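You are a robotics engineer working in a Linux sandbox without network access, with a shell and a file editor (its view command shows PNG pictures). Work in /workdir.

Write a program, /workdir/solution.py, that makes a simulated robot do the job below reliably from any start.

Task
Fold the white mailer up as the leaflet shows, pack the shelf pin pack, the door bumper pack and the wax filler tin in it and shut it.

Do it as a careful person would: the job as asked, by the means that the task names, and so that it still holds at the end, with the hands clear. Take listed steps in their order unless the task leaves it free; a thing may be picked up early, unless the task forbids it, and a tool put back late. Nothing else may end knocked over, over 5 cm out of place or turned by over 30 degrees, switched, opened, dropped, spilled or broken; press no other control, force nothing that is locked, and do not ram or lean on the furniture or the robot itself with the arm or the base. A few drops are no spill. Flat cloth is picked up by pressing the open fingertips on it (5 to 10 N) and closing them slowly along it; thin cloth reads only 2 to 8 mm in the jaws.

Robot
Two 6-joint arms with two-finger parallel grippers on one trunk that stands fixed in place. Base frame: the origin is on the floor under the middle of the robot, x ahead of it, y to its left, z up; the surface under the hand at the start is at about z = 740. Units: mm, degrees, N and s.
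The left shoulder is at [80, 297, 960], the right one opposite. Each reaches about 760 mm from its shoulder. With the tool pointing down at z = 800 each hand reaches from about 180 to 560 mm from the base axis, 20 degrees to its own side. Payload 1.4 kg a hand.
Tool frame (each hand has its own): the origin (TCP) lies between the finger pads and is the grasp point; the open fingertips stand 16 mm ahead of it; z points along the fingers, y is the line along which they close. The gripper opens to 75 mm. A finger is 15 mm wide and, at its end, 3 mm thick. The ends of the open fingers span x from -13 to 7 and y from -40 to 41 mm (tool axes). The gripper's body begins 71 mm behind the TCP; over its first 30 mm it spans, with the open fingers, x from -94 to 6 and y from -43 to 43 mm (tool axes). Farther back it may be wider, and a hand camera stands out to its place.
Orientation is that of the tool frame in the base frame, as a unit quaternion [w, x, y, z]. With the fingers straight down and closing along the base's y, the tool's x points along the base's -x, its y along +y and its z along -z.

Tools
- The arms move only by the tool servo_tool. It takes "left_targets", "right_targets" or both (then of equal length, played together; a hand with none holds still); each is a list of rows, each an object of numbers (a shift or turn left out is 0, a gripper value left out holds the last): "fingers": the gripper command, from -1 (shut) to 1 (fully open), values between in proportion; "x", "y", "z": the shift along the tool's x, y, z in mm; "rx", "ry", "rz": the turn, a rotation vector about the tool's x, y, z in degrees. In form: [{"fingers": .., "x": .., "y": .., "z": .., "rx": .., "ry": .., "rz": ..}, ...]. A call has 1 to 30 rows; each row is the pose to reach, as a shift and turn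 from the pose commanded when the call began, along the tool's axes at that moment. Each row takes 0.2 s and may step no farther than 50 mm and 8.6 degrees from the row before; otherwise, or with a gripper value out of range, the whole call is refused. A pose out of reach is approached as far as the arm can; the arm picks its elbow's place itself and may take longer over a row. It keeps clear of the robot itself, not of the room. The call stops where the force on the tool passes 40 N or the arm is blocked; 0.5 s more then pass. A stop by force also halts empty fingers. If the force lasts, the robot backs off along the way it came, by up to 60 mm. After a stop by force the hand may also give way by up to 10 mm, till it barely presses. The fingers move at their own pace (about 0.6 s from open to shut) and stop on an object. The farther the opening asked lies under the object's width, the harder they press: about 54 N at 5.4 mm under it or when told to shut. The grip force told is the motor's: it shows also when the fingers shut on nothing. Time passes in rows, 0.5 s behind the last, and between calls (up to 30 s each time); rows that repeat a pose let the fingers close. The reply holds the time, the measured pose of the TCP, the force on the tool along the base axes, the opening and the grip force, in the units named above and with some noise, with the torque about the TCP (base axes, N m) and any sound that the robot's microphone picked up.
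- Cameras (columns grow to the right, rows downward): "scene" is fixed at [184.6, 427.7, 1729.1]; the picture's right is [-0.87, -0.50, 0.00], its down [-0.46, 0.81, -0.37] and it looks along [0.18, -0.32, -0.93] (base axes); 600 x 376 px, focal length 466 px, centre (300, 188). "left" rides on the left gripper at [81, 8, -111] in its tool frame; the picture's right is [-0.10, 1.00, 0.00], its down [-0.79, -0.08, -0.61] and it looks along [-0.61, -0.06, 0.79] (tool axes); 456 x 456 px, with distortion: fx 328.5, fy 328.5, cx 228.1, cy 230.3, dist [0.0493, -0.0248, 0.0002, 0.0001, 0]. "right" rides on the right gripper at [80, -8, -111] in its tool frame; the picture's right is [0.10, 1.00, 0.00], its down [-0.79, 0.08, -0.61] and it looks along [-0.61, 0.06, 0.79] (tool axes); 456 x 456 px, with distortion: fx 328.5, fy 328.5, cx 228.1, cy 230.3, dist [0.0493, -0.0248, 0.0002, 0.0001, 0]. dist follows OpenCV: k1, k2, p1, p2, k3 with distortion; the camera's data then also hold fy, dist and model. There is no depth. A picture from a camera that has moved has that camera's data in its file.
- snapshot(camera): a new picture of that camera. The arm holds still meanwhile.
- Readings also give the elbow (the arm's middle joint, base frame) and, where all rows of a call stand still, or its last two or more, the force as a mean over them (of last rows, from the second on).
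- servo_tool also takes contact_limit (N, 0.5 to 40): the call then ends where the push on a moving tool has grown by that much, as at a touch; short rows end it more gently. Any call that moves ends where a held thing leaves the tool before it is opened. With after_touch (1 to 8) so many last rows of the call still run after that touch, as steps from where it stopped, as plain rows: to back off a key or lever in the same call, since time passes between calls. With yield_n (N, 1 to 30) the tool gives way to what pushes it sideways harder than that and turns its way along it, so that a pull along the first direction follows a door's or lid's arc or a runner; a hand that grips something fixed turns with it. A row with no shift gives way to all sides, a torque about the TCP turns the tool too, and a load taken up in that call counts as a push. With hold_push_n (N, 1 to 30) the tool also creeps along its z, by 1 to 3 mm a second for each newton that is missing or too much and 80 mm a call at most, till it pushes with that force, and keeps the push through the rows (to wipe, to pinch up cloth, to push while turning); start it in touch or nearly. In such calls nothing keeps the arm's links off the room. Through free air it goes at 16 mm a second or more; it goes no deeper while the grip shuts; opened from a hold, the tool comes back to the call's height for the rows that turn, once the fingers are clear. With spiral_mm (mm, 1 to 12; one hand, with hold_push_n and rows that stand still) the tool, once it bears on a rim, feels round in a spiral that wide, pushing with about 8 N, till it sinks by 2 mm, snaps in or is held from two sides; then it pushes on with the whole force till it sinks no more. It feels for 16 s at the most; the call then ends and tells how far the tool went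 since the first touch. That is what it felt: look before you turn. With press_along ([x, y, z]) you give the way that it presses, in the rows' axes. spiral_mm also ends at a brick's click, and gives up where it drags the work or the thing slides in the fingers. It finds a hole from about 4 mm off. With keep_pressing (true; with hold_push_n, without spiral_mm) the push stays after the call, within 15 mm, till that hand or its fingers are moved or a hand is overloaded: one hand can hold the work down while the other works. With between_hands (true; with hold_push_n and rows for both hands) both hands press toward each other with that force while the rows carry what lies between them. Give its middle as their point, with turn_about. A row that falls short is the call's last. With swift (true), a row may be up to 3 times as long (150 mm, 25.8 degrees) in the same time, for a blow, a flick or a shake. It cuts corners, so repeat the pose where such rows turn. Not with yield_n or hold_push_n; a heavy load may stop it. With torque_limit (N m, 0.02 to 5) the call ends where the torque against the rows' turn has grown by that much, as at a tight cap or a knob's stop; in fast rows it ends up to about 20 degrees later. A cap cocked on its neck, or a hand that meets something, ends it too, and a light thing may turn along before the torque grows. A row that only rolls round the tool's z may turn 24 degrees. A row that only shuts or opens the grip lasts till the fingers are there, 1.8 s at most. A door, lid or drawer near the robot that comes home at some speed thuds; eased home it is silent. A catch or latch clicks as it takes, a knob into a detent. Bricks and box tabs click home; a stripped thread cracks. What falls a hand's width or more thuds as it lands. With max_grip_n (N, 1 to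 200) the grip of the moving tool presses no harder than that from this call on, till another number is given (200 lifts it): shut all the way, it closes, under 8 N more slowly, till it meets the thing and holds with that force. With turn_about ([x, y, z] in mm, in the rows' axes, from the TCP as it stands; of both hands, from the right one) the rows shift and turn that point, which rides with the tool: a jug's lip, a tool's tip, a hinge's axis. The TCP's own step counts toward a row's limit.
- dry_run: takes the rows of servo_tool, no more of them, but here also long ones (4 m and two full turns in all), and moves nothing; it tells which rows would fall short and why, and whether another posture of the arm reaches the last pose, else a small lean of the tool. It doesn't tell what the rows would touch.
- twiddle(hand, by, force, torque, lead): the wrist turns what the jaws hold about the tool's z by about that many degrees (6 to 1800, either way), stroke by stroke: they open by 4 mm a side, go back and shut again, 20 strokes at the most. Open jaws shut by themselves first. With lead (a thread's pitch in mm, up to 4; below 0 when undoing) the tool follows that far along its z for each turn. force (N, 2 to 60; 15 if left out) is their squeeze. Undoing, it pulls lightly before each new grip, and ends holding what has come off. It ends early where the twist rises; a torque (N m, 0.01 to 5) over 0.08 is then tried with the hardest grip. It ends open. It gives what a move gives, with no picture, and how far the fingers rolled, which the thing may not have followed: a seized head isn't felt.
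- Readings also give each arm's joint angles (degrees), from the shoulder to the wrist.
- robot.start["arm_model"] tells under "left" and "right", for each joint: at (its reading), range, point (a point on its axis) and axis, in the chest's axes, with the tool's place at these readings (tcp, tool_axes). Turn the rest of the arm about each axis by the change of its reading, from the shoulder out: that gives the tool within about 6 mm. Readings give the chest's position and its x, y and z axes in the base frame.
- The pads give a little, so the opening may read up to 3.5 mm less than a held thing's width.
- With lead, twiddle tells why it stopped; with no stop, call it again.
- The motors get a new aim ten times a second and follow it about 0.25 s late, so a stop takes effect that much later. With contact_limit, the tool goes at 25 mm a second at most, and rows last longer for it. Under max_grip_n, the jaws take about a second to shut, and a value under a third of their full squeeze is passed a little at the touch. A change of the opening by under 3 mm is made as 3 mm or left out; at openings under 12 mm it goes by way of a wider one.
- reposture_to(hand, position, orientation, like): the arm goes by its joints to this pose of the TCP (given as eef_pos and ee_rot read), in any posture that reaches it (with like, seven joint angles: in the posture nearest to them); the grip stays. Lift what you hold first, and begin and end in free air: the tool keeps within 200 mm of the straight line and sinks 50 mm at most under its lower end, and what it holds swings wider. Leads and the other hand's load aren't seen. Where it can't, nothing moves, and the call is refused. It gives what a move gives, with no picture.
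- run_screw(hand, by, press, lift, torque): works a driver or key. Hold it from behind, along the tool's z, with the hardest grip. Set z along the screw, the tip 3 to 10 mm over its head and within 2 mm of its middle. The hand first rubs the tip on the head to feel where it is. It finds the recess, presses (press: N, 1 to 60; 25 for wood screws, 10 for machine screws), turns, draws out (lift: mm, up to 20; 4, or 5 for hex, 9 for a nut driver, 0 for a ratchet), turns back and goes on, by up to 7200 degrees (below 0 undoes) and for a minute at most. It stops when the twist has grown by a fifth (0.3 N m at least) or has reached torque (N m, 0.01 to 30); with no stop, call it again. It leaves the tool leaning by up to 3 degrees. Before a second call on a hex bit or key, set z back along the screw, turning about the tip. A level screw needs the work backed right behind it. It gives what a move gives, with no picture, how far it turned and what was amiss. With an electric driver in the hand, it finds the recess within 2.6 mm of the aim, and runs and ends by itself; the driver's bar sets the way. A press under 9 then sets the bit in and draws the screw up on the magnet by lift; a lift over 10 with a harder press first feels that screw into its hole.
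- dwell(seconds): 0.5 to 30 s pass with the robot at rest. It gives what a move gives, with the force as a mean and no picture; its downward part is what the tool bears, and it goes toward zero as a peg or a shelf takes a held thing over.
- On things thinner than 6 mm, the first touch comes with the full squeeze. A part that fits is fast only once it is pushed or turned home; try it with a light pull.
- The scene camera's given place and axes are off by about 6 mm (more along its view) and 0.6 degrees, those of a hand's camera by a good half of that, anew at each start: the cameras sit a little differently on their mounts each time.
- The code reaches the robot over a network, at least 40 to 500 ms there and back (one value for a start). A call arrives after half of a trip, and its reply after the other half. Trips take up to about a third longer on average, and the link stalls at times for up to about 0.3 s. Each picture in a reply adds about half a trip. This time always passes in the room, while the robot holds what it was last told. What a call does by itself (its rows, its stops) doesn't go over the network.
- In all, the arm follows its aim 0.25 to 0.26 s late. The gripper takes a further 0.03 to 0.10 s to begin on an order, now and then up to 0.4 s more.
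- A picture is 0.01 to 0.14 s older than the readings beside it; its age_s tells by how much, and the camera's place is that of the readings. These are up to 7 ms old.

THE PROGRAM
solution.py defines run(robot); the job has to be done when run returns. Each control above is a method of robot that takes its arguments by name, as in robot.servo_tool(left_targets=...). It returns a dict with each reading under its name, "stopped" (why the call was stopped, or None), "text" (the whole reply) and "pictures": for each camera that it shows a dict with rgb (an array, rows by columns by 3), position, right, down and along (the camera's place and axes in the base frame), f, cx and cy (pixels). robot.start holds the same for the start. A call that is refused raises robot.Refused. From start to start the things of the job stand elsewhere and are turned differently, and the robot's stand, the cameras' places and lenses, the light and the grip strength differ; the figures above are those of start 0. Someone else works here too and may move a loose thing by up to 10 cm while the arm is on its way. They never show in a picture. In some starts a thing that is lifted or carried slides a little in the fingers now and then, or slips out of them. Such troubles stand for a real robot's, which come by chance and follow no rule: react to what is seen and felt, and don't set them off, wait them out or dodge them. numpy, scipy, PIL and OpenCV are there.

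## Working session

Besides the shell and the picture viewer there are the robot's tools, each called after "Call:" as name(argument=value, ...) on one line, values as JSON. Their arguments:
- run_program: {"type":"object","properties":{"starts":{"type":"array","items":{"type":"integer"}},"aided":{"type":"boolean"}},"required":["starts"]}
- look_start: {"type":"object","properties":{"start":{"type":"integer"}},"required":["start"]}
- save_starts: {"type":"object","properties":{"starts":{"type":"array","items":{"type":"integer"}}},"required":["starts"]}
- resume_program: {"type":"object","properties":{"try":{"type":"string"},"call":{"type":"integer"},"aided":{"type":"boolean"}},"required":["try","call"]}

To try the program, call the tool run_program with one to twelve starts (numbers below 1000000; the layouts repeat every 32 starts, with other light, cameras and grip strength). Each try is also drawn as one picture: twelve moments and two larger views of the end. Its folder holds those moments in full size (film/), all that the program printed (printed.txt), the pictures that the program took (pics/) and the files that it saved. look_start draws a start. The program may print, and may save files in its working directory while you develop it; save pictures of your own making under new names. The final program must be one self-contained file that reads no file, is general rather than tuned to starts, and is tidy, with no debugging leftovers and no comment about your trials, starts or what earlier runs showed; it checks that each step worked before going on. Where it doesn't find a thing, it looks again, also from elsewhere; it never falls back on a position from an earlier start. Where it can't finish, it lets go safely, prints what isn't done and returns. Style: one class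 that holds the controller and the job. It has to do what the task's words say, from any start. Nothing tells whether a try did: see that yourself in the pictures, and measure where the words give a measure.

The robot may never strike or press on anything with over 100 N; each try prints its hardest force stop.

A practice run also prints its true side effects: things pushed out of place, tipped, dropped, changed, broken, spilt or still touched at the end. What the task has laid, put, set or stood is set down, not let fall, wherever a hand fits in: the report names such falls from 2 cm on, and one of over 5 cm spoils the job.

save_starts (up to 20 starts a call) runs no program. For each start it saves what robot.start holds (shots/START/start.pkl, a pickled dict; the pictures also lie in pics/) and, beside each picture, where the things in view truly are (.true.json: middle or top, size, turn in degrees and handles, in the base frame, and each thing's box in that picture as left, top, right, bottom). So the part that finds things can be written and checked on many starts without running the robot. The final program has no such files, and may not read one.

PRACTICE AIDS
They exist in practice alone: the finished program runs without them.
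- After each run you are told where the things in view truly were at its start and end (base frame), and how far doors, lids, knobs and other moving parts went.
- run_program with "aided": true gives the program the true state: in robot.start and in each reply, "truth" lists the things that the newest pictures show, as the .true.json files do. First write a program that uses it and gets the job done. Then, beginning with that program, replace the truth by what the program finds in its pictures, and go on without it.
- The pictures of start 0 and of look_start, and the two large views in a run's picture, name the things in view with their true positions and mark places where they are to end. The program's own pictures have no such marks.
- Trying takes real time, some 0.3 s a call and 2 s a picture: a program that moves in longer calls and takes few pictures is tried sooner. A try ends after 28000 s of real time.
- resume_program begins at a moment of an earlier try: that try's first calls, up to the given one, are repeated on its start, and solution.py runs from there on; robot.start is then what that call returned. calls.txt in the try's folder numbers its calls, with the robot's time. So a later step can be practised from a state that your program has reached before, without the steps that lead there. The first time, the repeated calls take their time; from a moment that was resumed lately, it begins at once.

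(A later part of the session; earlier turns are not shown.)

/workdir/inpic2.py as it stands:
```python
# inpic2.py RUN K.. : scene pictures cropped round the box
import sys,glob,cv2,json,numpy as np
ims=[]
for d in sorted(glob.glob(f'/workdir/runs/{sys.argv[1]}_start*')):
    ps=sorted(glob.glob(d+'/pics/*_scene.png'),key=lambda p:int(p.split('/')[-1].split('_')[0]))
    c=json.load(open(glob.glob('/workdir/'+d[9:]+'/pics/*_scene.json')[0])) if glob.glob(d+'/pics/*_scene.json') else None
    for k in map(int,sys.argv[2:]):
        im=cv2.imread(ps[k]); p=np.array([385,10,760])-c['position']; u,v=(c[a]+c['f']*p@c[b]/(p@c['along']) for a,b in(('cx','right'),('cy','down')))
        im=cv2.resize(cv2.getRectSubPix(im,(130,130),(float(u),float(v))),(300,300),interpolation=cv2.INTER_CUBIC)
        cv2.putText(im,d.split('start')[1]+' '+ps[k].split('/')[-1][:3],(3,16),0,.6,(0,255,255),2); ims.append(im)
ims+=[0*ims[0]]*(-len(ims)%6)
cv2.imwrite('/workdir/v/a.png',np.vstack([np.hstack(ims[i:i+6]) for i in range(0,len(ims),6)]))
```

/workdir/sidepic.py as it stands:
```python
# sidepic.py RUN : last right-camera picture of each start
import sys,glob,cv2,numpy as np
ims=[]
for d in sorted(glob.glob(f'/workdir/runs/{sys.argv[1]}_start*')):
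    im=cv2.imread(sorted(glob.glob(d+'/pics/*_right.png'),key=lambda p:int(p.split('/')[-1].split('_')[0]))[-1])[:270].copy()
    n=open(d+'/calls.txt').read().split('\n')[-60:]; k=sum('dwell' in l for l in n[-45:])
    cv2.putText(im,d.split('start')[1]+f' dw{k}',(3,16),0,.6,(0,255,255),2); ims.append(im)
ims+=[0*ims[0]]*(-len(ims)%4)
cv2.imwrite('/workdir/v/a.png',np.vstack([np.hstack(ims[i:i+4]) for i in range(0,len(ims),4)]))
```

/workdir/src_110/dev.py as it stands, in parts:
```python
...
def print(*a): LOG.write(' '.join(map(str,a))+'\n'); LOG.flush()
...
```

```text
truly, parts that move: white mailer left outer wall turns from 90 (shut) to 0 (open) degrees: -0 at the start, -0.1 to 90.5 on the way, 89.7 at the end; white mailer left wall top turns from 90 (shut) to 0 (open) degrees: 0 at the start, -0.3 to 83.3 on the way, 80.2 at the end; white mailer left inner wall turns from 90 (shut) to 0 (open) degrees: -0 at the start, -0 to 138.8 on the way, 99 at the end; white mailer left back ear turns from 90 (shut) to 0 (open) degrees: 0 at the start, 0 to 153.5 on the way, 89.6 at the end; white mailer left front ear turns from 90 (shut) to 0 (open) degrees: -0 at the start, -40.5 to 153.4 on the way, 89.6 at the end; white mailer back wall turns from 90 (shut) to 0 (open) degrees: -0 at the start, -0.4 to 91.2 on the way, 91.1 at the end; white mailer left lid wing turns from 90 (shut) to 0 (open) degrees: 0 at the start, -0.1 to 150.3 on the way, 89.2 at the end; white mailer front wall turns from 90 (shut) to 0 (open) degrees: 0 at the start, 0 to 151.4 on the way, 89.3 at the end
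The mailer is folded, packed and shut.

start 1052: the program ran to its end; ended at 1065 s after 615 calls; force stops 0; side effects: none; picture: runs/111_start1052/film.png
truly, at the start (base frame, mm): white mailer middle [383.0, 93.0, 741.0], turned -84.0 degrees; shelf pin pack middle [497.0, -212.0, 749.0], turned 143.0 degrees; white mailer inside top [387.0, 93.0, 743.0], turned -84.0 degrees; door bumper pack middle [647.0, -149.0, 748.0], turned -135.0 degrees; wax filler tin middle [355.0, -234.0, 749.0], turned -4.0 degrees; white mailer front wall middle [290.0, 83.0, 741.0], turned to 0.0 degrees (shut 90.0, open 0.0); black liner middle [450.0, -335.0, 747.0], turned 0.0 degrees; white mailer left front ear middle [278.0, 200.0, 741.0], turned to -0.0 degrees (shut 90.0, open 0.0); white mailer left outer wall middle [369.0, 218.0, 741.0], turned to 0.0 degrees (shut 90.0, open 0.0); white mailer right front ear middle [304.0, -34.0, 741.0], turned to -0.0 degrees (shut 90.0, open 0.0); black liner middle [450.0, -380.0, 747.0], turned 0.0 degrees; white mailer right outer wall middle [397.0, -32.0, 741.0], turned to 0.0 degrees (shut 90.0, open 0.0); white mailer back wall middle [477.0, 103.0, 741.0], turned to -0.0 degrees (shut 90.0, open 0.0); white mailer right inner wall middle [405.0, -103.0, 741.0], turned to 0.0 degrees (shut 90.0, open 0.0); white mailer left wall top middle [365.0, 254.0, 741.0], turned to 0.0 degrees (shut 90.0, open 0.0); white mailer right wall top middle [401.0, -68.0, 741.0], turned to 0.0 degrees (shut 90.0, open 0.0)
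truly, at the end (base frame, mm): spin cap middle [320.0, -545.0, 755.0], turned 0.0 degrees; blue square tile middle [335.0, -450.0, 745.0], turned -90.0 degrees; spin cap middle [320.0, -611.0, 755.0], turned 0.0 degrees; yellow square tile middle [413.0, -450.0, 745.0], turned -90.0 degrees; black liner middle [450.0, -380.0, 747.0], turned 0.0 degrees; black liner middle [450.0, -335.0, 747.0], turned 0.0 degrees; yellow square tile middle [491.0, -450.0, 745.0], turned -90.0 degrees; setting board middle [505.0, -645.0, 766.0], turned -90.0 degrees; teal oblong tile middle [345.0, -835.0, 745.0], turned 0.0 degrees; blue square tile middle [569.0, -450.0, 745.0], turned -90.0 degrees
truly, parts that move: white mailer front wall turns from 90 (shut) to 0 (open) degrees: 0 at the start, 0 to 150.8 on the way, 89.3 at the end; white mailer left front ear turns from 90 (shut) to 0 (open) degrees: -0 at the start, -37.7 to 153.5 on the way, 89.6 at the end; white mailer left outer wall turns from 90 (shut) to 0 (open) degrees: 0 at the start, -0.1 to 90.4 on the way, 89.7 at the end; white mailer right front ear turns from 90 (shut) to 0 (open) degrees: -0 at the start, -37.7 to 153.3 on the way, 89.5 at the end; white mailer right outer wall turns from 90 (shut) to 0 (open) degrees: 0 at the start, -2.3 to 90.5 on the way, 89.6 at the end; white mailer back wall turns from 90 (shut) to 0 (open) degrees: -0 at the start, -0.3 to 91.2 on the way, 91.1 at the end; white mailer right inner wall turns from 90 (shut) to 0 (open) degrees: 0 at the start, 0 to 137.9 on the way, 98 at the end; white mailer left wall top turns from 90 (shut) to 0 (open) degrees: 0 at the start, -0.4 to 82.3 on the way, 79.4 at the end
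The mailer is folded, packed and shut.

start 1053: the program ran to its end; ended at 1251 s after 640 calls; force stops 1, the hardest at 40 N; side effects: none; picture: runs/111_start1053/film.png
truly, at the start (base frame, mm): white mailer middle [462.0, 302.0, 741.0], turned -123.0 degrees; shelf pin pack middle [681.0, -37.0, 749.0], turned -171.0 degrees; white mailer inside top [465.0, 300.0, 743.0], turned -123.0 degrees; door bumper pack middle [489.0, 47.0, 748.0], turned 53.0 degrees; wax filler tin middle [456.0, -56.0, 749.0], turned 19.0 degrees; spin cap middle [370.0, -411.0, 755.0], turned 0.0 degrees; white mailer right front ear middle [320.0, 253.0, 741.0], turned to -0.0 degrees (shut 90.0, open 0.0); spin cap middle [370.0, -345.0, 755.0], turned 0.0 degrees; white mailer right outer wall middle [393.0, 196.0, 741.0], turned to 0.0 degrees (shut 90.0, open 0.0); white mailer right wall top middle [374.0, 166.0, 741.0], turned to 0.0 degrees (shut 90.0, open 0.0); white mailer right inner wall middle [355.0, 136.0, 741.0], turned to 0.0 degrees (shut 90.0, open 0.0); white mailer front wall middle [383.0, 353.0, 741.0], turned to 0.0 degrees (shut 90.0, open 0.0); blue square tile middle [385.0, -250.0, 745.0], turned -90.0 degrees; white mailer right back ear middle [476.0, 153.0, 741.0], turned to 0.0 degrees (shut 90.0, open 0.0); yellow square tile middle [463.0, -250.0, 745.0], turned -90.0 degrees; white mailer back wall middle [541.0, 251.0, 741.0], turned to -0.0 degrees (shut 90.0, open 0.0)
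truly, at the end (base frame, mm): spin cap middle [370.0, -411.0, 755.0], turned 0.0 degrees; spin cap middle [370.0, -345.0, 755.0], turned 0.0 degrees; teal oblong tile middle [395.0, -635.0, 745.0], turned 0.0 degrees; white oblong tile middle [395.0, -713.0, 745.0], turned 0.0 degrees; blue square tile middle [385.0, -250.0, 745.0], turned -90.0 degrees; setting board middle [555.0, -445.0, 766.0], turned -90.0 degrees; yellow square tile middle [463.0, -250.0, 745.0], turned -90.0 degrees
truly, parts that move: white mailer right front ear turns from 90 (shut) to 0 (open) degrees: -0 at the start, -36.6 to 153.5 on the way, 89.6 at the end; white mailer right outer wall turns from 90 (shut) to 0 (open) degrees: 0 at the start, -6.2 to 90.4 on the way, 89.7 at the end; white mailer right wall top turns from 90 (shut) to 0 (open) degrees: 0 at the start, -0.4 to 80.3 on the way, 77.9 at the end; white mailer right inner wall turns from 90 (shut) to 0 (open) degrees: 0 at the start, 0 to 138.7 on the way, 101.3 at the end; white mailer front wall turns from 90 (shut) to 0 (open) degrees: 0 at the start, 0 to 150.5 on the way, 89.3 at the end; white mailer right back ear turns from 90 (shut) to 0 (open) degrees: 0 at the start, 0 to 153.7 on the way, 89.6 at the end; white mailer back wall turns from 90 (shut) to 0 (open) degrees: -0 at the start, -0.3 to 91.2 on the way, 91.1 at the end; white mailer left front ear turns from 90 (shut) to 0 (open) degrees: -0 at the start, -36.6 to 153.4 on the way, 89.6 at the end
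The mailer is folded, packed and shut.

start 1054: the program ran to its end; ended at 1051 s after 598 calls; force stops 0; side effects: none; picture: runs/111_start1054/film.png
truly, at the start (base frame, mm): white mailer middle [321.0, 85.0, 741.0], turned -103.0 degrees; shelf pin pack middle [410.0, -210.0, 749.0], turned 120.0 degrees; white mailer inside top [325.0, 84.0, 743.0], turned -103.0 degrees; door bumper pack middle [581.0, -145.0, 748.0], turned 97.0 degrees; wax filler tin middle [260.0, -222.0, 749.0], turned 83.0 degrees; black liner middle [400.0, -285.0, 747.0], turned 0.0 degrees; white mailer right inner wall middle [277.0, -108.0, 741.0], turned to 0.0 degrees (shut 90.0, open 0.0); black liner middle [400.0, -330.0, 747.0], turned 0.0 degrees; white mailer right wall top middle [285.0, -73.0, 741.0], turned to 0.0 degrees (shut 90.0, open 0.0); white mailer right back ear middle [385.0, -51.0, 741.0], turned to 0.0 degrees (shut 90.0, open 0.0); white mailer right outer wall middle [293.0, -38.0, 741.0], turned to 0.0 degrees (shut 90.0, open 0.0); white mailer front wall middle [230.0, 105.0, 741.0], turned to 0.0 degrees (shut 90.0, open 0.0); white mailer right lid wing middle [480.0, -61.0, 741.0], turned to 0.0 degrees (shut 90.0, open 0.0); yellow square tile middle [363.0, -400.0, 745.0], turned -90.0 degrees; blue square tile middle [285.0, -400.0, 745.0], turned -90.0 degrees; white mailer left front ear middle [257.0, 220.0, 741.0], turned to -0.0 degrees (shut 90.0, open 0.0)
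truly, at the end (base frame, mm): spin cap middle [270.0, -495.0, 755.0], turned 0.0 degrees; spin cap middle [270.0, -561.0, 755.0], turned 0.0 degrees; blue square tile middle [285.0, -400.0, 745.0], turned -90.0 degrees; yellow square tile middle [363.0, -400.0, 745.0], turned -90.0 degrees; black liner middle [400.0, -330.0, 747.0], turned 0.0 degrees; yellow square tile middle [441.0, -400.0, 745.0], turned -90.0 degrees; setting board middle [455.0, -595.0, 766.0], turned -90.0 degrees; black liner middle [400.0, -285.0, 747.0], turned 0.0 degrees; teal oblong tile middle [295.0, -785.0, 745.0], turned 0.0 degrees; blue square tile middle [519.0, -400.0, 745.0], turned -90.0 degrees; white oblong tile middle [423.0, -785.0, 745.0], turned 0.0 degrees; white oblong tile middle [295.0, -863.0, 745.0], turned 0.0 degrees
truly, parts that move: white mailer right inner wall turns from 90 (shut) to 0 (open) degrees: 0 at the start, 0 to 138.2 on the way, 94.5 at the end; white mailer right wall top turns from 90 (shut) to 0 (open) degrees: 0 at the start, -0.2 to 88.3 on the way, 84.9 at the end; white mailer right back ear turns from 90 (shut) to 0 (open) degrees: 0 at the start, 0 to 154.1 on the way, 89.6 at the end; white mailer right outer wall turns from 90 (shut) to 0 (open) degrees: 0 at the start, -2.7 to 90.4 on the way, 89.6 at the end; white mailer front wall turns from 90 (shut) to 0 (open) degrees: 0 at the start, 0 to 150.7 on the way, 89.2 at the end; white mailer right lid wing turns from 90 (shut) to 0 (open) degrees: 0 at the start, -0.4 to 150 on the way, 89.1 at the end; white mailer left front ear turns from 90 (shut) to 0 (open) degrees: -0 at the start, -37.6 to 153.4 on the way, 89.5 at the end; white mailer left inner wall turns from 90 (shut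) to 0 (open) degrees: 0 at the start, 0 to 136.6 on the way, 91.7 at the end
The mailer is folded, packed and shut.

start 1055: the program ran to its end; ended at 1161 s after 663 calls; force stops 1, the hardest at 40 N; side effects: none; picture: runs/111_start1055/film.png
truly, at the start (base frame, mm): white mailer middle [365.0, 203.0, 741.0], turned -77.0 degrees; shelf pin pack middle [431.0, -122.0, 749.0], turned 3.0 degrees; white mailer inside top [369.0, 204.0, 743.0], turned -77.0 degrees; door bumper pack middle [585.0, -14.0, 748.0], turned -33.0 degrees; wax filler tin middle [311.0, -108.0, 749.0], turned -83.0 degrees; spin cap middle [320.0, -461.0, 755.0], turned 0.0 degrees; spin cap middle [320.0, -395.0, 755.0], turned 0.0 degrees; setting board middle [505.0, -495.0, 766.0], turned -90.0 degrees; white mailer front wall middle [274.0, 182.0, 741.0], turned to 0.0 degrees (shut 90.0, open 0.0); blue square tile middle [335.0, -300.0, 745.0], turned -90.0 degrees; yellow square tile middle [413.0, -300.0, 745.0], turned -90.0 degrees; white mailer right front ear middle [301.0, 68.0, 741.0], turned to -0.0 degrees (shut 90.0, open 0.0); teal oblong tile middle [345.0, -685.0, 745.0], turned 0.0 degrees; white mailer right outer wall middle [393.0, 80.0, 741.0], turned to 0.0 degrees (shut 90.0, open 0.0); white mailer left front ear middle [249.0, 297.0, 741.0], turned to -0.0 degrees (shut 90.0, open 0.0); yellow square tile middle [491.0, -300.0, 745.0], turned -90.0 degrees
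truly, at the end (base frame, mm): spin cap middle [320.0, -461.0, 755.0], turned 0.0 degrees; spin cap middle [320.0, -395.0, 755.0], turned 0.0 degrees; blue square tile middle [335.0, -300.0, 745.0], turned -90.0 degrees; teal oblong tile middle [345.0, -685.0, 745.0], turned 0.0 degrees; yellow square tile middle [413.0, -300.0, 745.0], turned -90.0 degrees; white oblong tile middle [345.0, -763.0, 745.0], turned 0.0 degrees; setting board middle [505.0, -495.0, 766.0], turned -90.0 degrees; yellow square tile middle [491.0, -300.0, 745.0], turned -90.0 degrees; black liner middle [450.0, -230.0, 747.0], turned 0.0 degrees
truly, parts that move: white mailer front wall turns from 90 (shut) to 0 (open) degrees: 0 at the start, 0 to 151.6 on the way, 89.2 at the end; white mailer right front ear turns from 90 (shut) to 0 (open) degrees: -0 at the start, -41.2 to 152.7 on the way, 89.5 at the end; white mailer right outer wall turns from 90 (shut) to 0 (open) degrees: 0 at the start, -3.8 to 90.4 on the way, 89.6 at the end; white mailer left front ear turns from 90 (shut) to 0 (open) degrees: -0 at the start, -41.2 to 152.5 on the way, 89.6 at the end; white mailer left inner wall turns from 90 (shut) to 0 (open) degrees: 0 at the start, 0 to 135.8 on the way, 99.7 at the end; white mailer left wall top turns from 90 (shut) to 0 (open) degrees: 0 at the start, -0.4 to 82.5 on the way, 79.5 at the end; white mailer left outer wall turns from 90 (shut) to 0 (open) degrees: 0 at the start, -0.1 to 90.4 on the way, 89.7 at the end; white mailer left back ear turns from 90 (shut) to 0 (open) degrees: 0 at the start, 0 to 153.6 on the way, 89.5 at the end
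The mailer is folded, packed and shut.

start 1056: the program ran to its end; ended at 1145 s after 666 calls; force stops 0; side effects: none; picture: runs/111_start1056/film.png
truly, at the start (base frame, mm): white mailer middle [386.0, 249.0, 741.0], turned -96.0 degrees; shelf pin pack middle [338.0, -136.0, 749.0], turned 88.0 degrees; white mailer inside top [390.0, 249.0, 743.0], turned -96.0 degrees; door bumper pack middle [306.0, 1.0, 748.0], turned -98.0 degrees; wax filler tin middle [428.0, -44.0, 749.0], turned 5.0 degrees; white mailer front wall middle [293.0, 259.0, 741.0], turned to 0.0 degrees (shut 90.0, open 0.0); white mailer right inner wall middle [365.0, 53.0, 741.0], turned to 0.0 degrees (shut 90.0, open 0.0); white mailer right front ear middle [281.0, 142.0, 741.0], turned to -0.0 degrees (shut 90.0, open 0.0); white mailer right outer wall middle [373.0, 124.0, 741.0], turned to 0.0 degrees (shut 90.0, open 0.0); white mailer right wall top middle [369.0, 88.0, 741.0], turned to 0.0 degrees (shut 90.0, open 0.0); black liner middle [400.0, -185.0, 747.0], turned 0.0 degrees; white mailer left front ear middle [306.0, 376.0, 741.0], turned to -0.0 degrees (shut 90.0, open 0.0); white mailer back wall middle [479.0, 240.0, 741.0], turned to -0.0 degrees (shut 90.0, open 0.0); white mailer left outer wall middle [399.0, 375.0, 741.0], turned to 0.0 degrees (shut 90.0, open 0.0); black liner middle [400.0, -230.0, 747.0], turned 0.0 degrees; white mailer right back ear middle [466.0, 123.0, 741.0], turned to 0.0 degrees (shut 90.0, open 0.0)
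truly, at the end (base frame, mm): spin cap middle [270.0, -461.0, 755.0], turned 0.0 degrees; spin cap middle [270.0, -395.0, 755.0], turned 0.0 degrees; teal oblong tile middle [295.0, -685.0, 745.0], turned 0.0 degrees; blue square tile middle [285.0, -300.0, 745.0], turned -90.0 degrees; yellow square tile middle [363.0, -300.0, 745.0], turned -90.0 degrees; setting board middle [455.0, -495.0, 766.0], turned -90.0 degrees; white oblong tile middle [295.0, -763.0, 745.0], turned 0.0 degrees; white oblong tile middle [423.0, -685.0, 745.0], turned 0.0 degrees; yellow square tile middle [441.0, -300.0, 745.0], turned -90.0 degrees; black liner middle [400.0, -230.0, 747.0], turned 0.0 degrees; black liner middle [400.0, -185.0, 747.0], turned 0.0 degrees; blue square tile middle [519.0, -300.0, 745.0], turned -90.0 degrees
truly, parts that move: white mailer front wall turns from 90 (shut) to 0 (open) degrees: 0 at the start, 0 to 150.7 on the way, 89.3 at the end; white mailer right inner wall turns from 90 (shut) to 0 (open) degrees: 0 at the start, 0 to 140.4 on the way, 97.8 at the end; white mailer right front ear turns from 90 (shut) to 0 (open) degrees: -0 at the start, -37 to 153.3 on the way, 89.5 at the end; white mailer right outer wall turns from 90 (shut) to 0 (open) degrees: 0 at the start, -3.9 to 90.5 on the way, 89.6 at the end; white mailer right wall top turns from 90 (shut) to 0 (open) degrees: 0 at the start, -0.2 to 84.4 on the way, 81.5 at the end; white mailer left front ear turns from 90 (shut) to 0 (open) degrees: -0 at the start, -37 to 153.8 on the way, 89.6 at the end; white mailer back wall turns from 90 (shut) to 0 (open) degrees: -0 at the start, -0.3 to 91.2 on the way, 91.1 at the end; white mailer left outer wall turns from 90 (shut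) to 0 (open) degrees: 0 at the start, -0.1 to 90.5 on the way, 89.7 at the end
The mailer is folded, packed and shut.

start 1057: the program ran to its end; ended at 1326 s after 633 calls; force stops 1, the hardest at 40 N; side effects: none; picture: runs/111_start1057/film.png
truly, at the start (base frame, mm): white mailer middle [377.0, 117.0, 741.0], turned -64.0 degrees; shelf pin pack middle [639.0, -49.0, 749.0], turned -152.0 degrees; white mailer inside top [381.0, 118.0, 743.0], turned -64.0 degrees; door bumper pack middle [555.0, -133.0, 748.0], turned 21.0 degrees; wax filler tin middle [351.0, -133.0, 749.0], turned 63.0 degrees; white mailer front wall middle [293.0, 75.0, 741.0], turned to 0.0 degrees (shut 90.0, open 0.0); white mailer left front ear middle [243.0, 181.0, 741.0], turned to -0.0 degrees (shut 90.0, open 0.0); white mailer right front ear middle [346.0, -30.0, 741.0], turned to -0.0 degrees (shut 90.0, open 0.0); white mailer left outer wall middle [322.0, 230.0, 741.0], turned to 0.0 degrees (shut 90.0, open 0.0); white mailer left wall top middle [306.0, 262.0, 741.0], turned to 0.0 degrees (shut 90.0, open 0.0); white mailer back wall middle [462.0, 158.0, 741.0], turned to -0.0 degrees (shut 90.0, open 0.0); white mailer right outer wall middle [433.0, 3.0, 741.0], turned to 0.0 degrees (shut 90.0, open 0.0); white mailer right inner wall middle [464.0, -61.0, 741.0], turned to 0.0 degrees (shut 90.0, open 0.0); white mailer right wall top middle [448.0, -29.0, 741.0], turned to 0.0 degrees (shut 90.0, open 0.0); white mailer left back ear middle [409.0, 263.0, 741.0], turned to 0.0 degrees (shut 90.0, open 0.0); white mailer left inner wall middle [291.0, 294.0, 741.0], turned to 0.0 degrees (shut 90.0, open 0.0)
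truly, at the end (base frame, mm): spin cap middle [320.0, -511.0, 755.0], turned 0.0 degrees; spin cap middle [320.0, -445.0, 755.0], turned 0.0 degrees; blue square tile middle [335.0, -350.0, 745.0], turned -90.0 degrees; yellow square tile middle [413.0, -350.0, 745.0], turned -90.0 degrees; teal oblong tile middle [345.0, -735.0, 745.0], turned 0.0 degrees; setting board middle [505.0, -545.0, 766.0], turned -90.0 degrees; yellow square tile middle [491.0, -350.0, 745.0], turned -90.0 degrees; black liner middle [450.0, -280.0, 747.0], turned 0.0 degrees; white oblong tile middle [345.0, -813.0, 745.0], turned 0.0 degrees; black liner middle [450.0, -235.0, 747.0], turned 0.0 degrees
truly, parts that move: white mailer front wall turns from 90 (shut) to 0 (open) degrees: 0 at the start, 0 to 150.9 on the way, 89.4 at the end; white mailer left front ear turns from 90 (shut) to 0 (open) degrees: -0 at the start, -38.3 to 154.4 on the way, 89.6 at the end; white mailer right front ear turns from 90 (shut) to 0 (open) degrees: -0 at the start, -38.3 to 153.1 on the way, 89.5 at the end; white mailer left outer wall turns from 90 (shut) to 0 (open) degrees: 0 at the start, -0.1 to 90.4 on the way, 89.6 at the end; white mailer left wall top turns from 90 (shut) to 0 (open) degrees: 0 at the start, -0.3 to 83.3 on the way, 80.6 at the end; white mailer back wall turns from 90 (shut) to 0 (open) degrees: -0 at the start, -0.3 to 91.2 on the way, 91 at the end; white mailer right outer wall turns from 90 (shut) to 0 (open) degrees: 0 at the start, -4.7 to 90.4 on the way, 89.6 at the end; white mailer right inner wall turns from 90 (shut) to 0 (open) degrees: 0 at the start, 0 to 140.4 on the way, 96.1 at the end
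The mailer is folded, packed and shut.

start 1058: the program ran to its end; ended at 1117 s after 626 calls; force stops 0; side effects: none; picture: runs/111_start1058/film.png
truly, at the start (base frame, mm): white mailer middle [385.0, 131.0, 741.0], turned -88.0 degrees; shelf pin pack middle [647.0, -148.0, 749.0], turned -142.0 degrees; white mailer inside top [389.0, 132.0, 743.0], turned -88.0 degrees; door bumper pack middle [521.0, -132.0, 748.0], turned -54.0 degrees; wax filler tin middle [406.0, -170.0, 749.0], turned -44.0 degrees; black liner middle [450.0, -235.0, 747.0], turned 0.0 degrees; white mailer front wall middle [291.0, 127.0, 741.0], turned to 0.0 degrees (shut 90.0, open 0.0); white mailer right inner wall middle [393.0, -66.0, 741.0], turned to 0.0 degrees (shut 90.0, open 0.0); black liner middle [450.0, -280.0, 747.0], turned 0.0 degrees; white mailer left front ear middle [287.0, 245.0, 741.0], turned to -0.0 degrees (shut 90.0, open 0.0); white mailer right wall top middle [391.0, -30.0, 741.0], turned to 0.0 degrees (shut 90.0, open 0.0); blue square tile middle [335.0, -350.0, 745.0], turned -90.0 degrees; white mailer right front ear middle [297.0, 10.0, 741.0], turned to -0.0 degrees (shut 90.0, open 0.0); yellow square tile middle [413.0, -350.0, 745.0], turned -90.0 degrees; white mailer left outer wall middle [379.0, 257.0, 741.0], turned to 0.0 degrees (shut 90.0, open 0.0); white mailer right outer wall middle [390.0, 5.0, 741.0], turned to 0.0 degrees (shut 90.0, open 0.0)
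truly, at the end (base frame, mm): spin cap middle [320.0, -511.0, 755.0], turned 0.0 degrees; spin cap middle [320.0, -445.0, 755.0], turned 0.0 degrees; blue square tile middle [335.0, -350.0, 745.0], turned -90.0 degrees; yellow square tile middle [413.0, -350.0, 745.0], turned -90.0 degrees; teal oblong tile middle [345.0, -735.0, 745.0], turned 0.0 degrees; setting board middle [505.0, -545.0, 766.0], turned -90.0 degrees; yellow square tile middle [491.0, -350.0, 745.0], turned -90.0 degrees; black liner middle [450.0, -280.0, 747.0], turned 0.0 degrees; white oblong tile middle [345.0, -813.0, 745.0], turned 0.0 degrees; black liner middle [450.0, -235.0, 747.0], turned 0.0 degrees; white oblong tile middle [473.0, -735.0, 745.0], turned 0.0 degrees
truly, parts that move: white mailer front wall turns from 90 (shut) to 0 (open) degrees: 0 at the start, 0 to 151.1 on the way, 89.3 at the end; white mailer right inner wall turns from 90 (shut) to 0 (open) degrees: 0 at the start, 0 to 138.9 on the way, 101 at the end; white mailer left front ear turns from 90 (shut) to 0 (open) degrees: -0 at the start, -38.8 to 152.8 on the way, 89.5 at the end; white mailer right wall top turns from 90 (shut) to 0 (open) degrees: 0 at the start, -0.3 to 81.2 on the way, 78.3 at the end; white mailer right front ear turns from 90 (shut) to 0 (open) degrees: -0 at the start, -38.8 to 153.6 on the way, 89.6 at the end; white mailer left outer wall turns from 90 (shut) to 0 (open) degrees: 0 at the start, -0.1 to 90.5 on the way, 89.6 at the end; white mailer right outer wall turns from 90 (shut) to 0 (open) degrees: 0 at the start, -3.3 to 90.4 on the way, 89.7 at the end; white mailer left inner wall turns from 90 (shut) to 0 (open) degrees: 0 at the start, 0 to 136.1 on the way,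 97.3 at the end
The mailer is folded, packed and shut.

start 1059: the program ran to its end; ended at 1092 s after 591 calls; force stops 0; side effects: none; picture: runs/111_start1059/film.png
truly, at the start (base frame, mm): white mailer middle [333.0, 212.0, 741.0], turned -89.0 degrees; shelf pin pack middle [434.0, -118.0, 749.0], turned -75.0 degrees; white mailer inside top [337.0, 212.0, 743.0], turned -89.0 degrees; door bumper pack middle [235.0, -15.0, 748.0], turned 176.0 degrees; wax filler tin middle [268.0, -110.0, 749.0], turned -49.0 degrees; white mailer right inner wall middle [335.0, 15.0, 741.0], turned to 0.0 degrees (shut 90.0, open 0.0); white mailer front wall middle [239.0, 211.0, 741.0], turned to 0.0 degrees (shut 90.0, open 0.0); white mailer left outer wall middle [332.0, 338.0, 741.0], turned to 0.0 degrees (shut 90.0, open 0.0); white mailer left front ear middle [239.0, 329.0, 741.0], turned to -0.0 degrees (shut 90.0, open 0.0); white mailer back wall middle [427.0, 213.0, 741.0], turned to -0.0 degrees (shut 90.0, open 0.0); white mailer right wall top middle [335.0, 50.0, 741.0], turned to 0.0 degrees (shut 90.0, open 0.0); white mailer left wall top middle [331.0, 374.0, 741.0], turned to 0.0 degrees (shut 90.0, open 0.0); black liner middle [400.0, -185.0, 747.0], turned 0.0 degrees; white mailer left back ear middle [425.0, 330.0, 741.0], turned to 0.0 degrees (shut 90.0, open 0.0); white mailer right outer wall middle [334.0, 86.0, 741.0], turned to 0.0 degrees (shut 90.0, open 0.0); white mailer left inner wall middle [331.0, 409.0, 741.0], turned to 0.0 degrees (shut 90.0, open 0.0)
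truly, at the end (base frame, mm): spin cap middle [270.0, -461.0, 755.0], turned 0.0 degrees; spin cap middle [270.0, -395.0, 755.0], turned 0.0 degrees; blue square tile middle [285.0, -300.0, 745.0], turned -90.0 degrees; teal oblong tile middle [295.0, -685.0, 745.0], turned 0.0 degrees; yellow square tile middle [363.0, -300.0, 745.0], turned -90.0 degrees; setting board middle [455.0, -495.0, 766.0], turned -90.0 degrees; white oblong tile middle [295.0, -763.0, 745.0], turned 0.0 degrees; white oblong tile middle [423.0, -685.0, 745.0], turned 0.0 degrees; yellow square tile middle [441.0, -300.0, 745.0], turned -90.0 degrees; black liner middle [400.0, -230.0, 747.0], turned 0.0 degrees; black liner middle [400.0, -185.0, 747.0], turned 0.0 degrees; blue square tile middle [519.0, -300.0, 745.0], turned -90.0 degrees
truly, parts that move: white mailer right inner wall turns from 90 (shut) to 0 (open) degrees: 0 at the start, 0 to 138.8 on the way, 101.3 at the end; white mailer front wall turns from 90 (shut) to 0 (open) degrees: 0 at the start, 0 to 151.9 on the way, 89.4 at the end; white mailer left outer wall turns from 90 (shut) to 0 (open) degrees: 0 at the start, -0.7 to 90.5 on the way, 89.7 at the end; white mailer left front ear turns from 90 (shut) to 0 (open) degrees: -0 at the start, -42.2 to 153.3 on the way, 89.6 at the end; white mailer back wall turns from 90 (shut) to 0 (open) degrees: -0 at the start, -0.4 to 91.2 on the way, 91 at the end; white mailer right wall top turns from 90 (shut) to 0 (open) degrees: 0 at the start, -0.2 to 80.3 on the way, 77.9 at the end; white mailer left wall top turns from 90 (shut) to 0 (open) degrees: 0 at the start, -0.3 to 80.4 on the way, 77.5 at the end; white mailer left back ear turns from 90 (shut) to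 0 (open) degrees: 0 at the start, 0 to 153.6 on the way, 89.6 at the end
The mailer is folded, packed and shut.
```

```bash
cd /workdir; python3 sidepic.py 111 && cp v/a.png v/b.png && python3 inpic2.py 111 -12 -7
```

```text
(no output)
```

View /workdir/v/b.png

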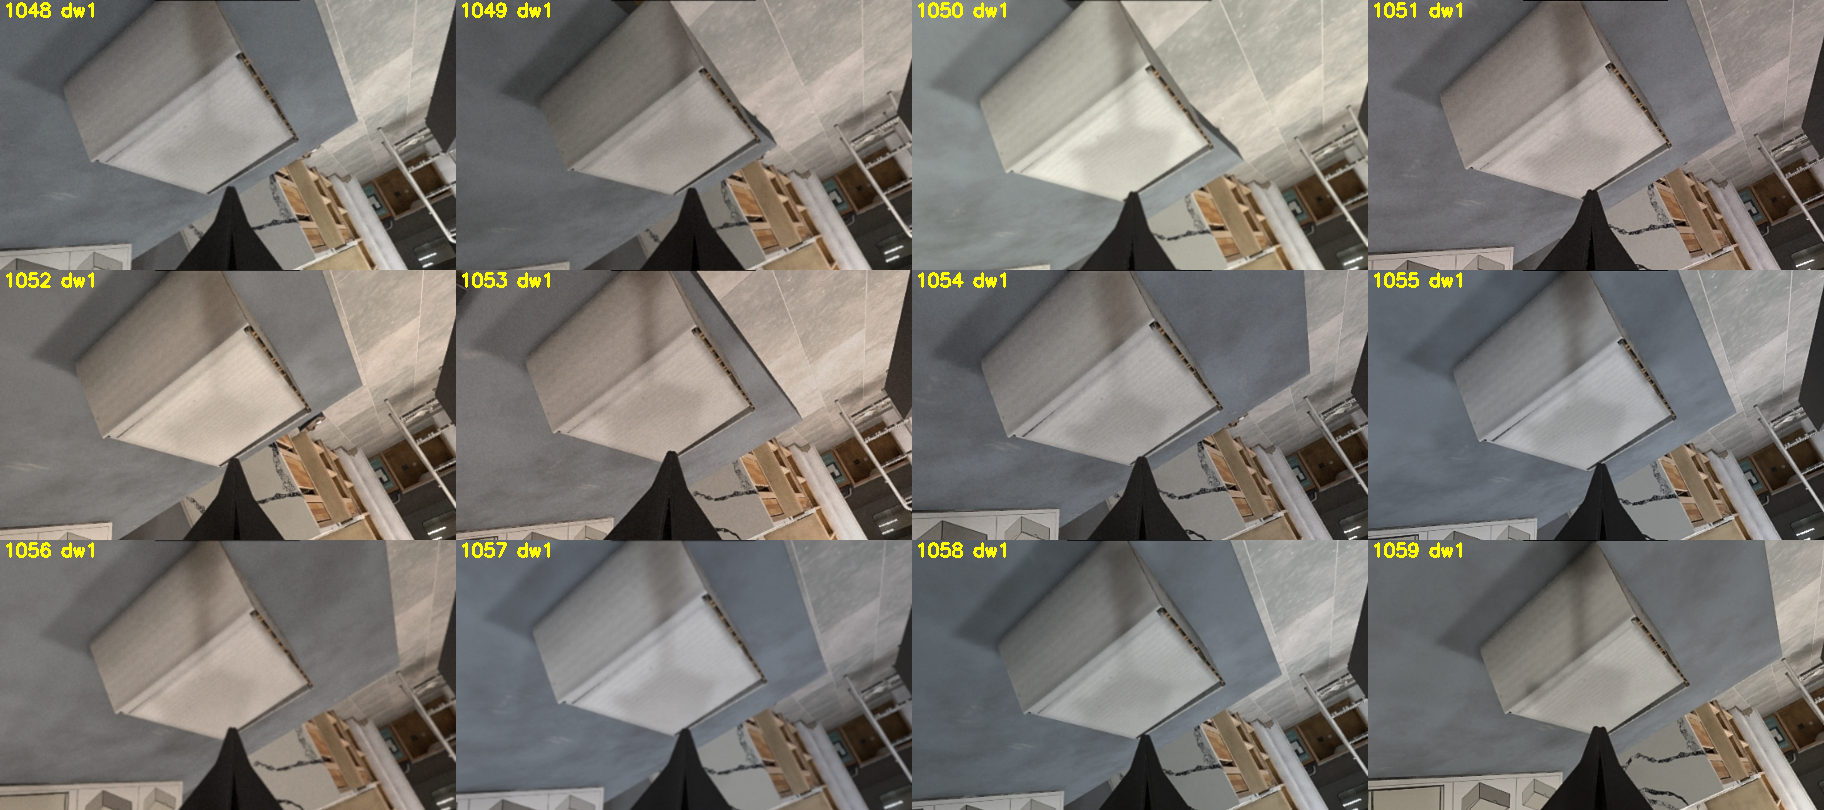

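View /workdir/v/a.png

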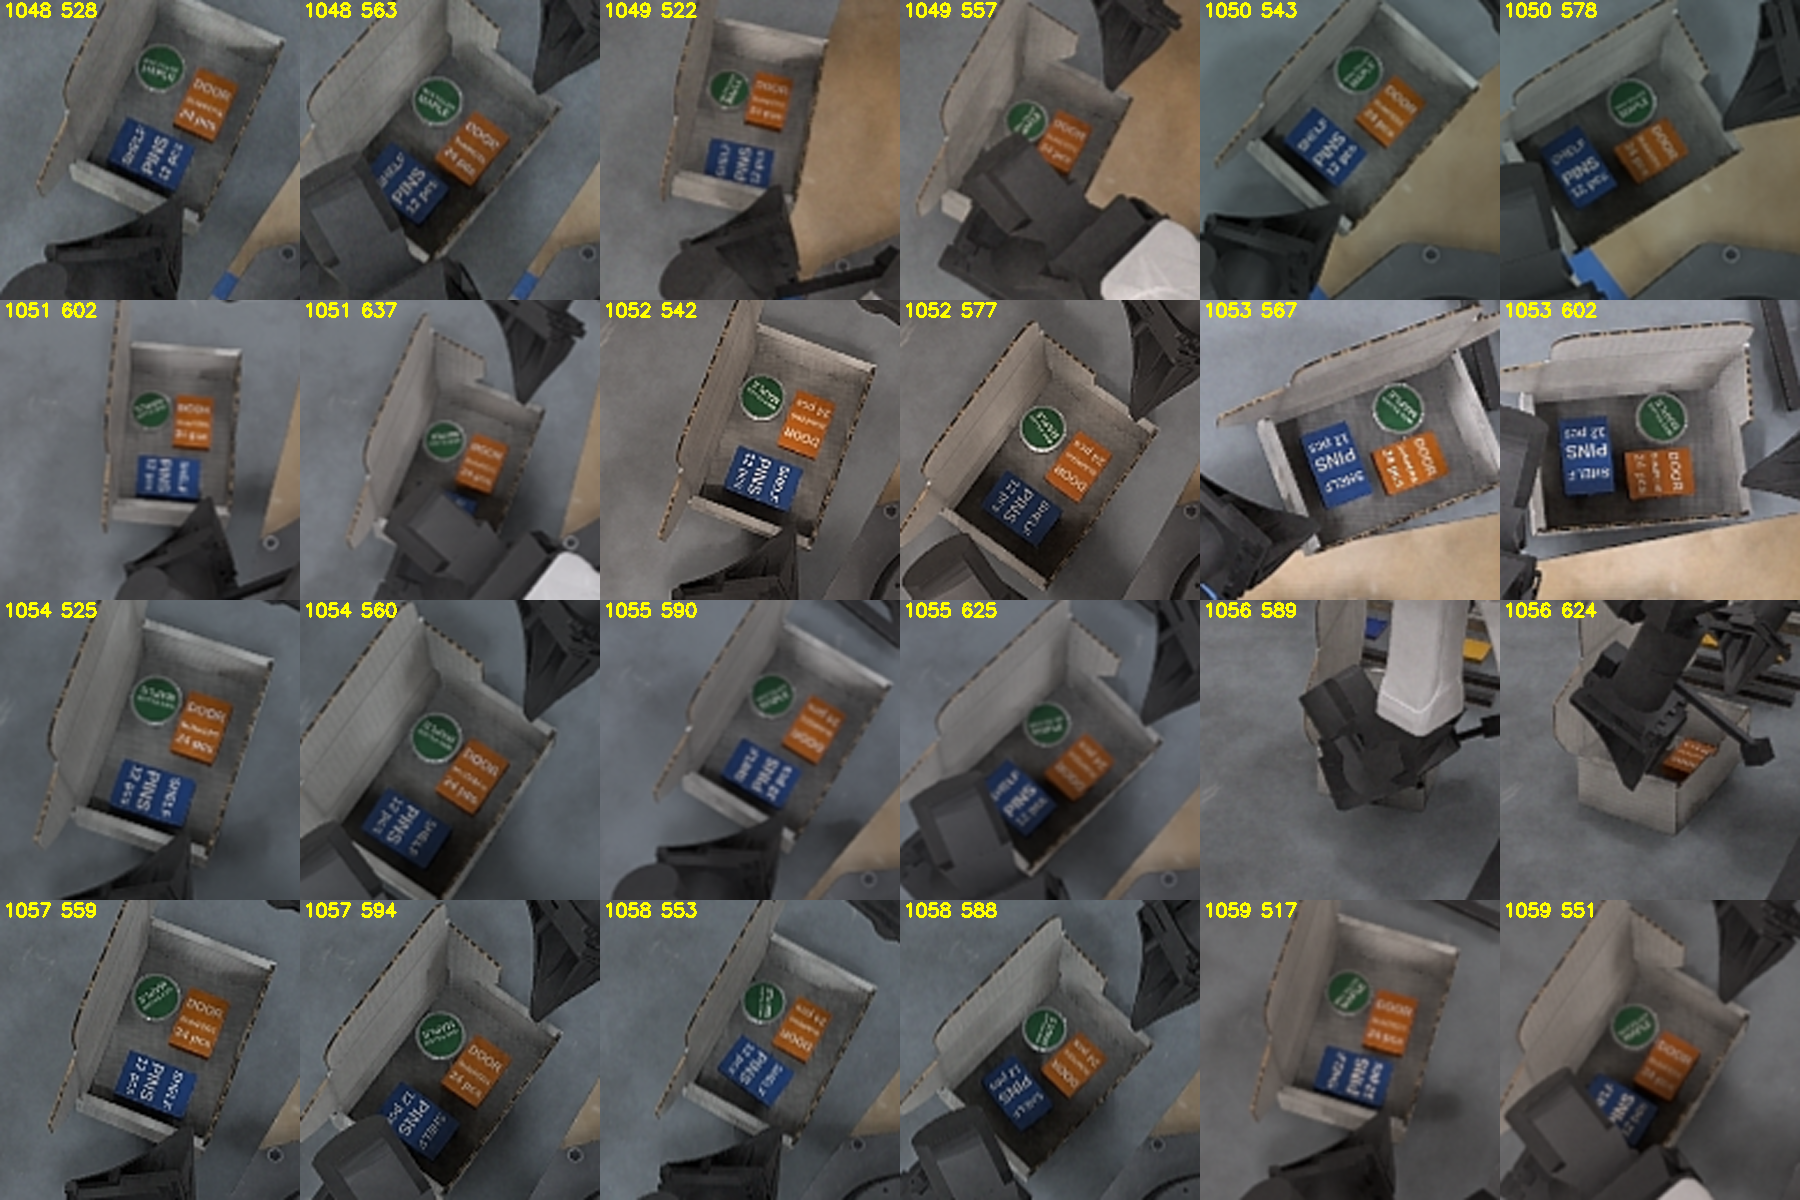

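```bash
cd /workdir; python3 - <<'E'
import glob,cv2,difflib,re
ps=sorted(glob.glob('runs/111_start1056/pics/*_right.png'),key=lambda p:int(p.split('/')[-1].split('_')[0]))
cv2.imwrite('v/c.png',cv2.imread(ps[-8])[:230])
def seq(d):
    cam={int(p.split('/')[-1].split('_')[0]):p.split('_')[-1][0] for p in glob.glob(d+'/pics/*.png')}
    return d,[l.split() for l in open(d+'/calls.txt') if l.strip()],cam
for s in ('110_start1037','110_start1040','111_start1053','111_start1055','111_start1057','110_start1047','111_start1054'):
    d,c,cam=seq('runs/'+s)
    print(s,[ (int(x[0]),round(float(x[1]))) for x in c if x[3]=='dwell'])
E
grep -n "def drag" -A42 src/d_steps.py | head -70
```

```text
110_start1037 [(108, 201), (125, 228), (136, 257), (163, 319), (177, 356), (199, 400), (221, 442), (239, 478), (256, 505), (267, 534), (285, 569), (302, 596), (313, 625), (331, 658), (362, 716), (395, 780), (543, 1062), (578, 1133), (591, 1164), (625, 1231)]
110_start1040 [(103, 188), (120, 212), (131, 240), (157, 293), (170, 324), (191, 363), (209, 396), (227, 430), (244, 454), (255, 482), (274, 515), (291, 540), (302, 567), (320, 599), (351, 651), (385, 711), (524, 946), (559, 1012), (572, 1040), (606, 1101)]
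111_start1053 [(117, 248), (134, 275), (145, 305), (171, 361), (188, 404), (215, 454), (236, 494), (254, 530), (271, 558), (282, 588), (300, 622), (317, 649), (335, 685), (370, 747), (402, 810), (547, 1062), (582, 1133), (595, 1164), (628, 1228)]
111_start1055 [(135, 240), (152, 264), (163, 290), (189, 340), (203, 375), (224, 413), (245, 449), (263, 481), (280, 504), (291, 532), (310, 564), (327, 587), (338, 615), (356, 645), (368, 665), (399, 716), (431, 773), (571, 991), (605, 1055), (618, 1082), (651, 1141)]
111_start1057 [(126, 269), (143, 298), (154, 329), (180, 389), (193, 423), (213, 466), (234, 510), (252, 547), (269, 577), (280, 608), (299, 646), (316, 676), (327, 707), (345, 744), (376, 806), (411, 879), (540, 1126), (574, 1199), (587, 1231), (621, 1302)]
110_start1047 [(79, 146), (96, 171), (107, 199), (134, 256), (148, 292), (168, 329), (188, 366), (205, 397), (222, 422), (233, 450), (251, 481), (268, 506), (279, 533), (297, 564), (328, 617), (360, 675), (488, 883), (523, 948), (536, 976), (569, 1035)]
111_start1054 [(81, 151), (98, 174), (109, 202), (135, 252), (148, 282), (167, 318), (189, 356), (210, 390), (227, 416), (238, 443), (256, 475), (273, 498), (284, 526), (302, 556), (333, 607), (370, 672), (504, 878), (539, 942), (552, 970), (586, 1031)]
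42:    def drag(self, path):
43-        """Slides the flat blank along as much of a path as two pressed fingertips can do at one go."""
44-        path, options = [self.box] + path, {}
45-        spots = [(x, y) for x in (-200, -125, -60, 0, 60, 125, 200) for y in (-95, -30, 30, 95, 185, 270)
46-                 if abs(x) <= (200 if abs(y) < 50 else 125 if y < 100 else 60 if y < 200 else 0)]
47-        for hand in SIGN:
48-            options[hand] = []
49-            for spot in spots:
50-                poses, balls = [], []
51-                for p in (apply(box, (*spot, 2)) for box in path):
52-                    q, room = self.reach(hand, self.pointing(hand, p))
53-                    if room < 15 or clearance({hand: q}) < 20 or p[0] < self.near + 18 or p[1] > self.left - 15:
54-                        break
55-                    poses.append(self.place(hand, q))
56-                    balls.append(spheres(hand, links(hand, q)))
57-                options[hand].append((np.array(spot), poses, balls))
58-        best = (0, 0, None)
59-        for a, left, left_balls in options[L]:
60-            for b, right, right_balls in options[R]:
61-                gaps = [min((norm(p[:, None] - q) - r[:, None] - s).min(), p[0, 1] - q[0, 1] - 60)
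62-                        for (p, r), (q, s) in zip(left_balls, right_balls)]
63-                n = np.argmax(np.array(gaps + [0]) < 25)
64-                best = max(best, (n, -abs(norm(a - b) - 240) - norm(a + b - (0, 90)) / 4, {L: left[:n], R: right[:n]}),
65-                           key=lambda choice: choice[:2])
66-        n, _, poses = best
67-        if n < 2:
68-            raise Trouble('the hands find no hold to slide the blank')
69-        self.travel({h: shift(z=14) @ poses[h][0] for h in SIGN}, {L: 0, R: 0}, max_grip_n=20)
70-        self.look(L, R)
71-        if norm(unflat(inv(path[0]) @ self.box)) > 8:
72-            return
73-        self.move_both({h: poses[h][:1] for h in SIGN}, step=5)
74-        self.play({h: [self.q[h]] * 4 for h in SIGN}, forces={h: (0, 0, -7) for h in SIGN})
75-        with suppress(Trouble):
76-            for i in range(1, n, 3):
77-                goals = {h: poses[h][i:i + 3] for h in SIGN}
78-                ways = {h: unit(apply(goals[h][-1], TIP) - apply(poses[h][i - 1], TIP)) for h in SIGN}
79-                self.move_both(goals, forces={h: 4.5 * ways[h] - (0, 0, 7) for h in SIGN}, step=10, wait=1)
80-                self.box = path[min(i + 2, n - 1)]
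81-                self.note(f'dragged {i}/{n}/{len(path)} {unflat(self.box)}', L)
82-                self.note('dragged', R)
83-        self.play({h: [self.joints(h)] * 2 for h in SIGN}, forces={h: (0, 0, 0) for h in SIGN})
84-        self.move_both({h: [self.raised(self.aim(h), 100)] for h in SIGN})
```

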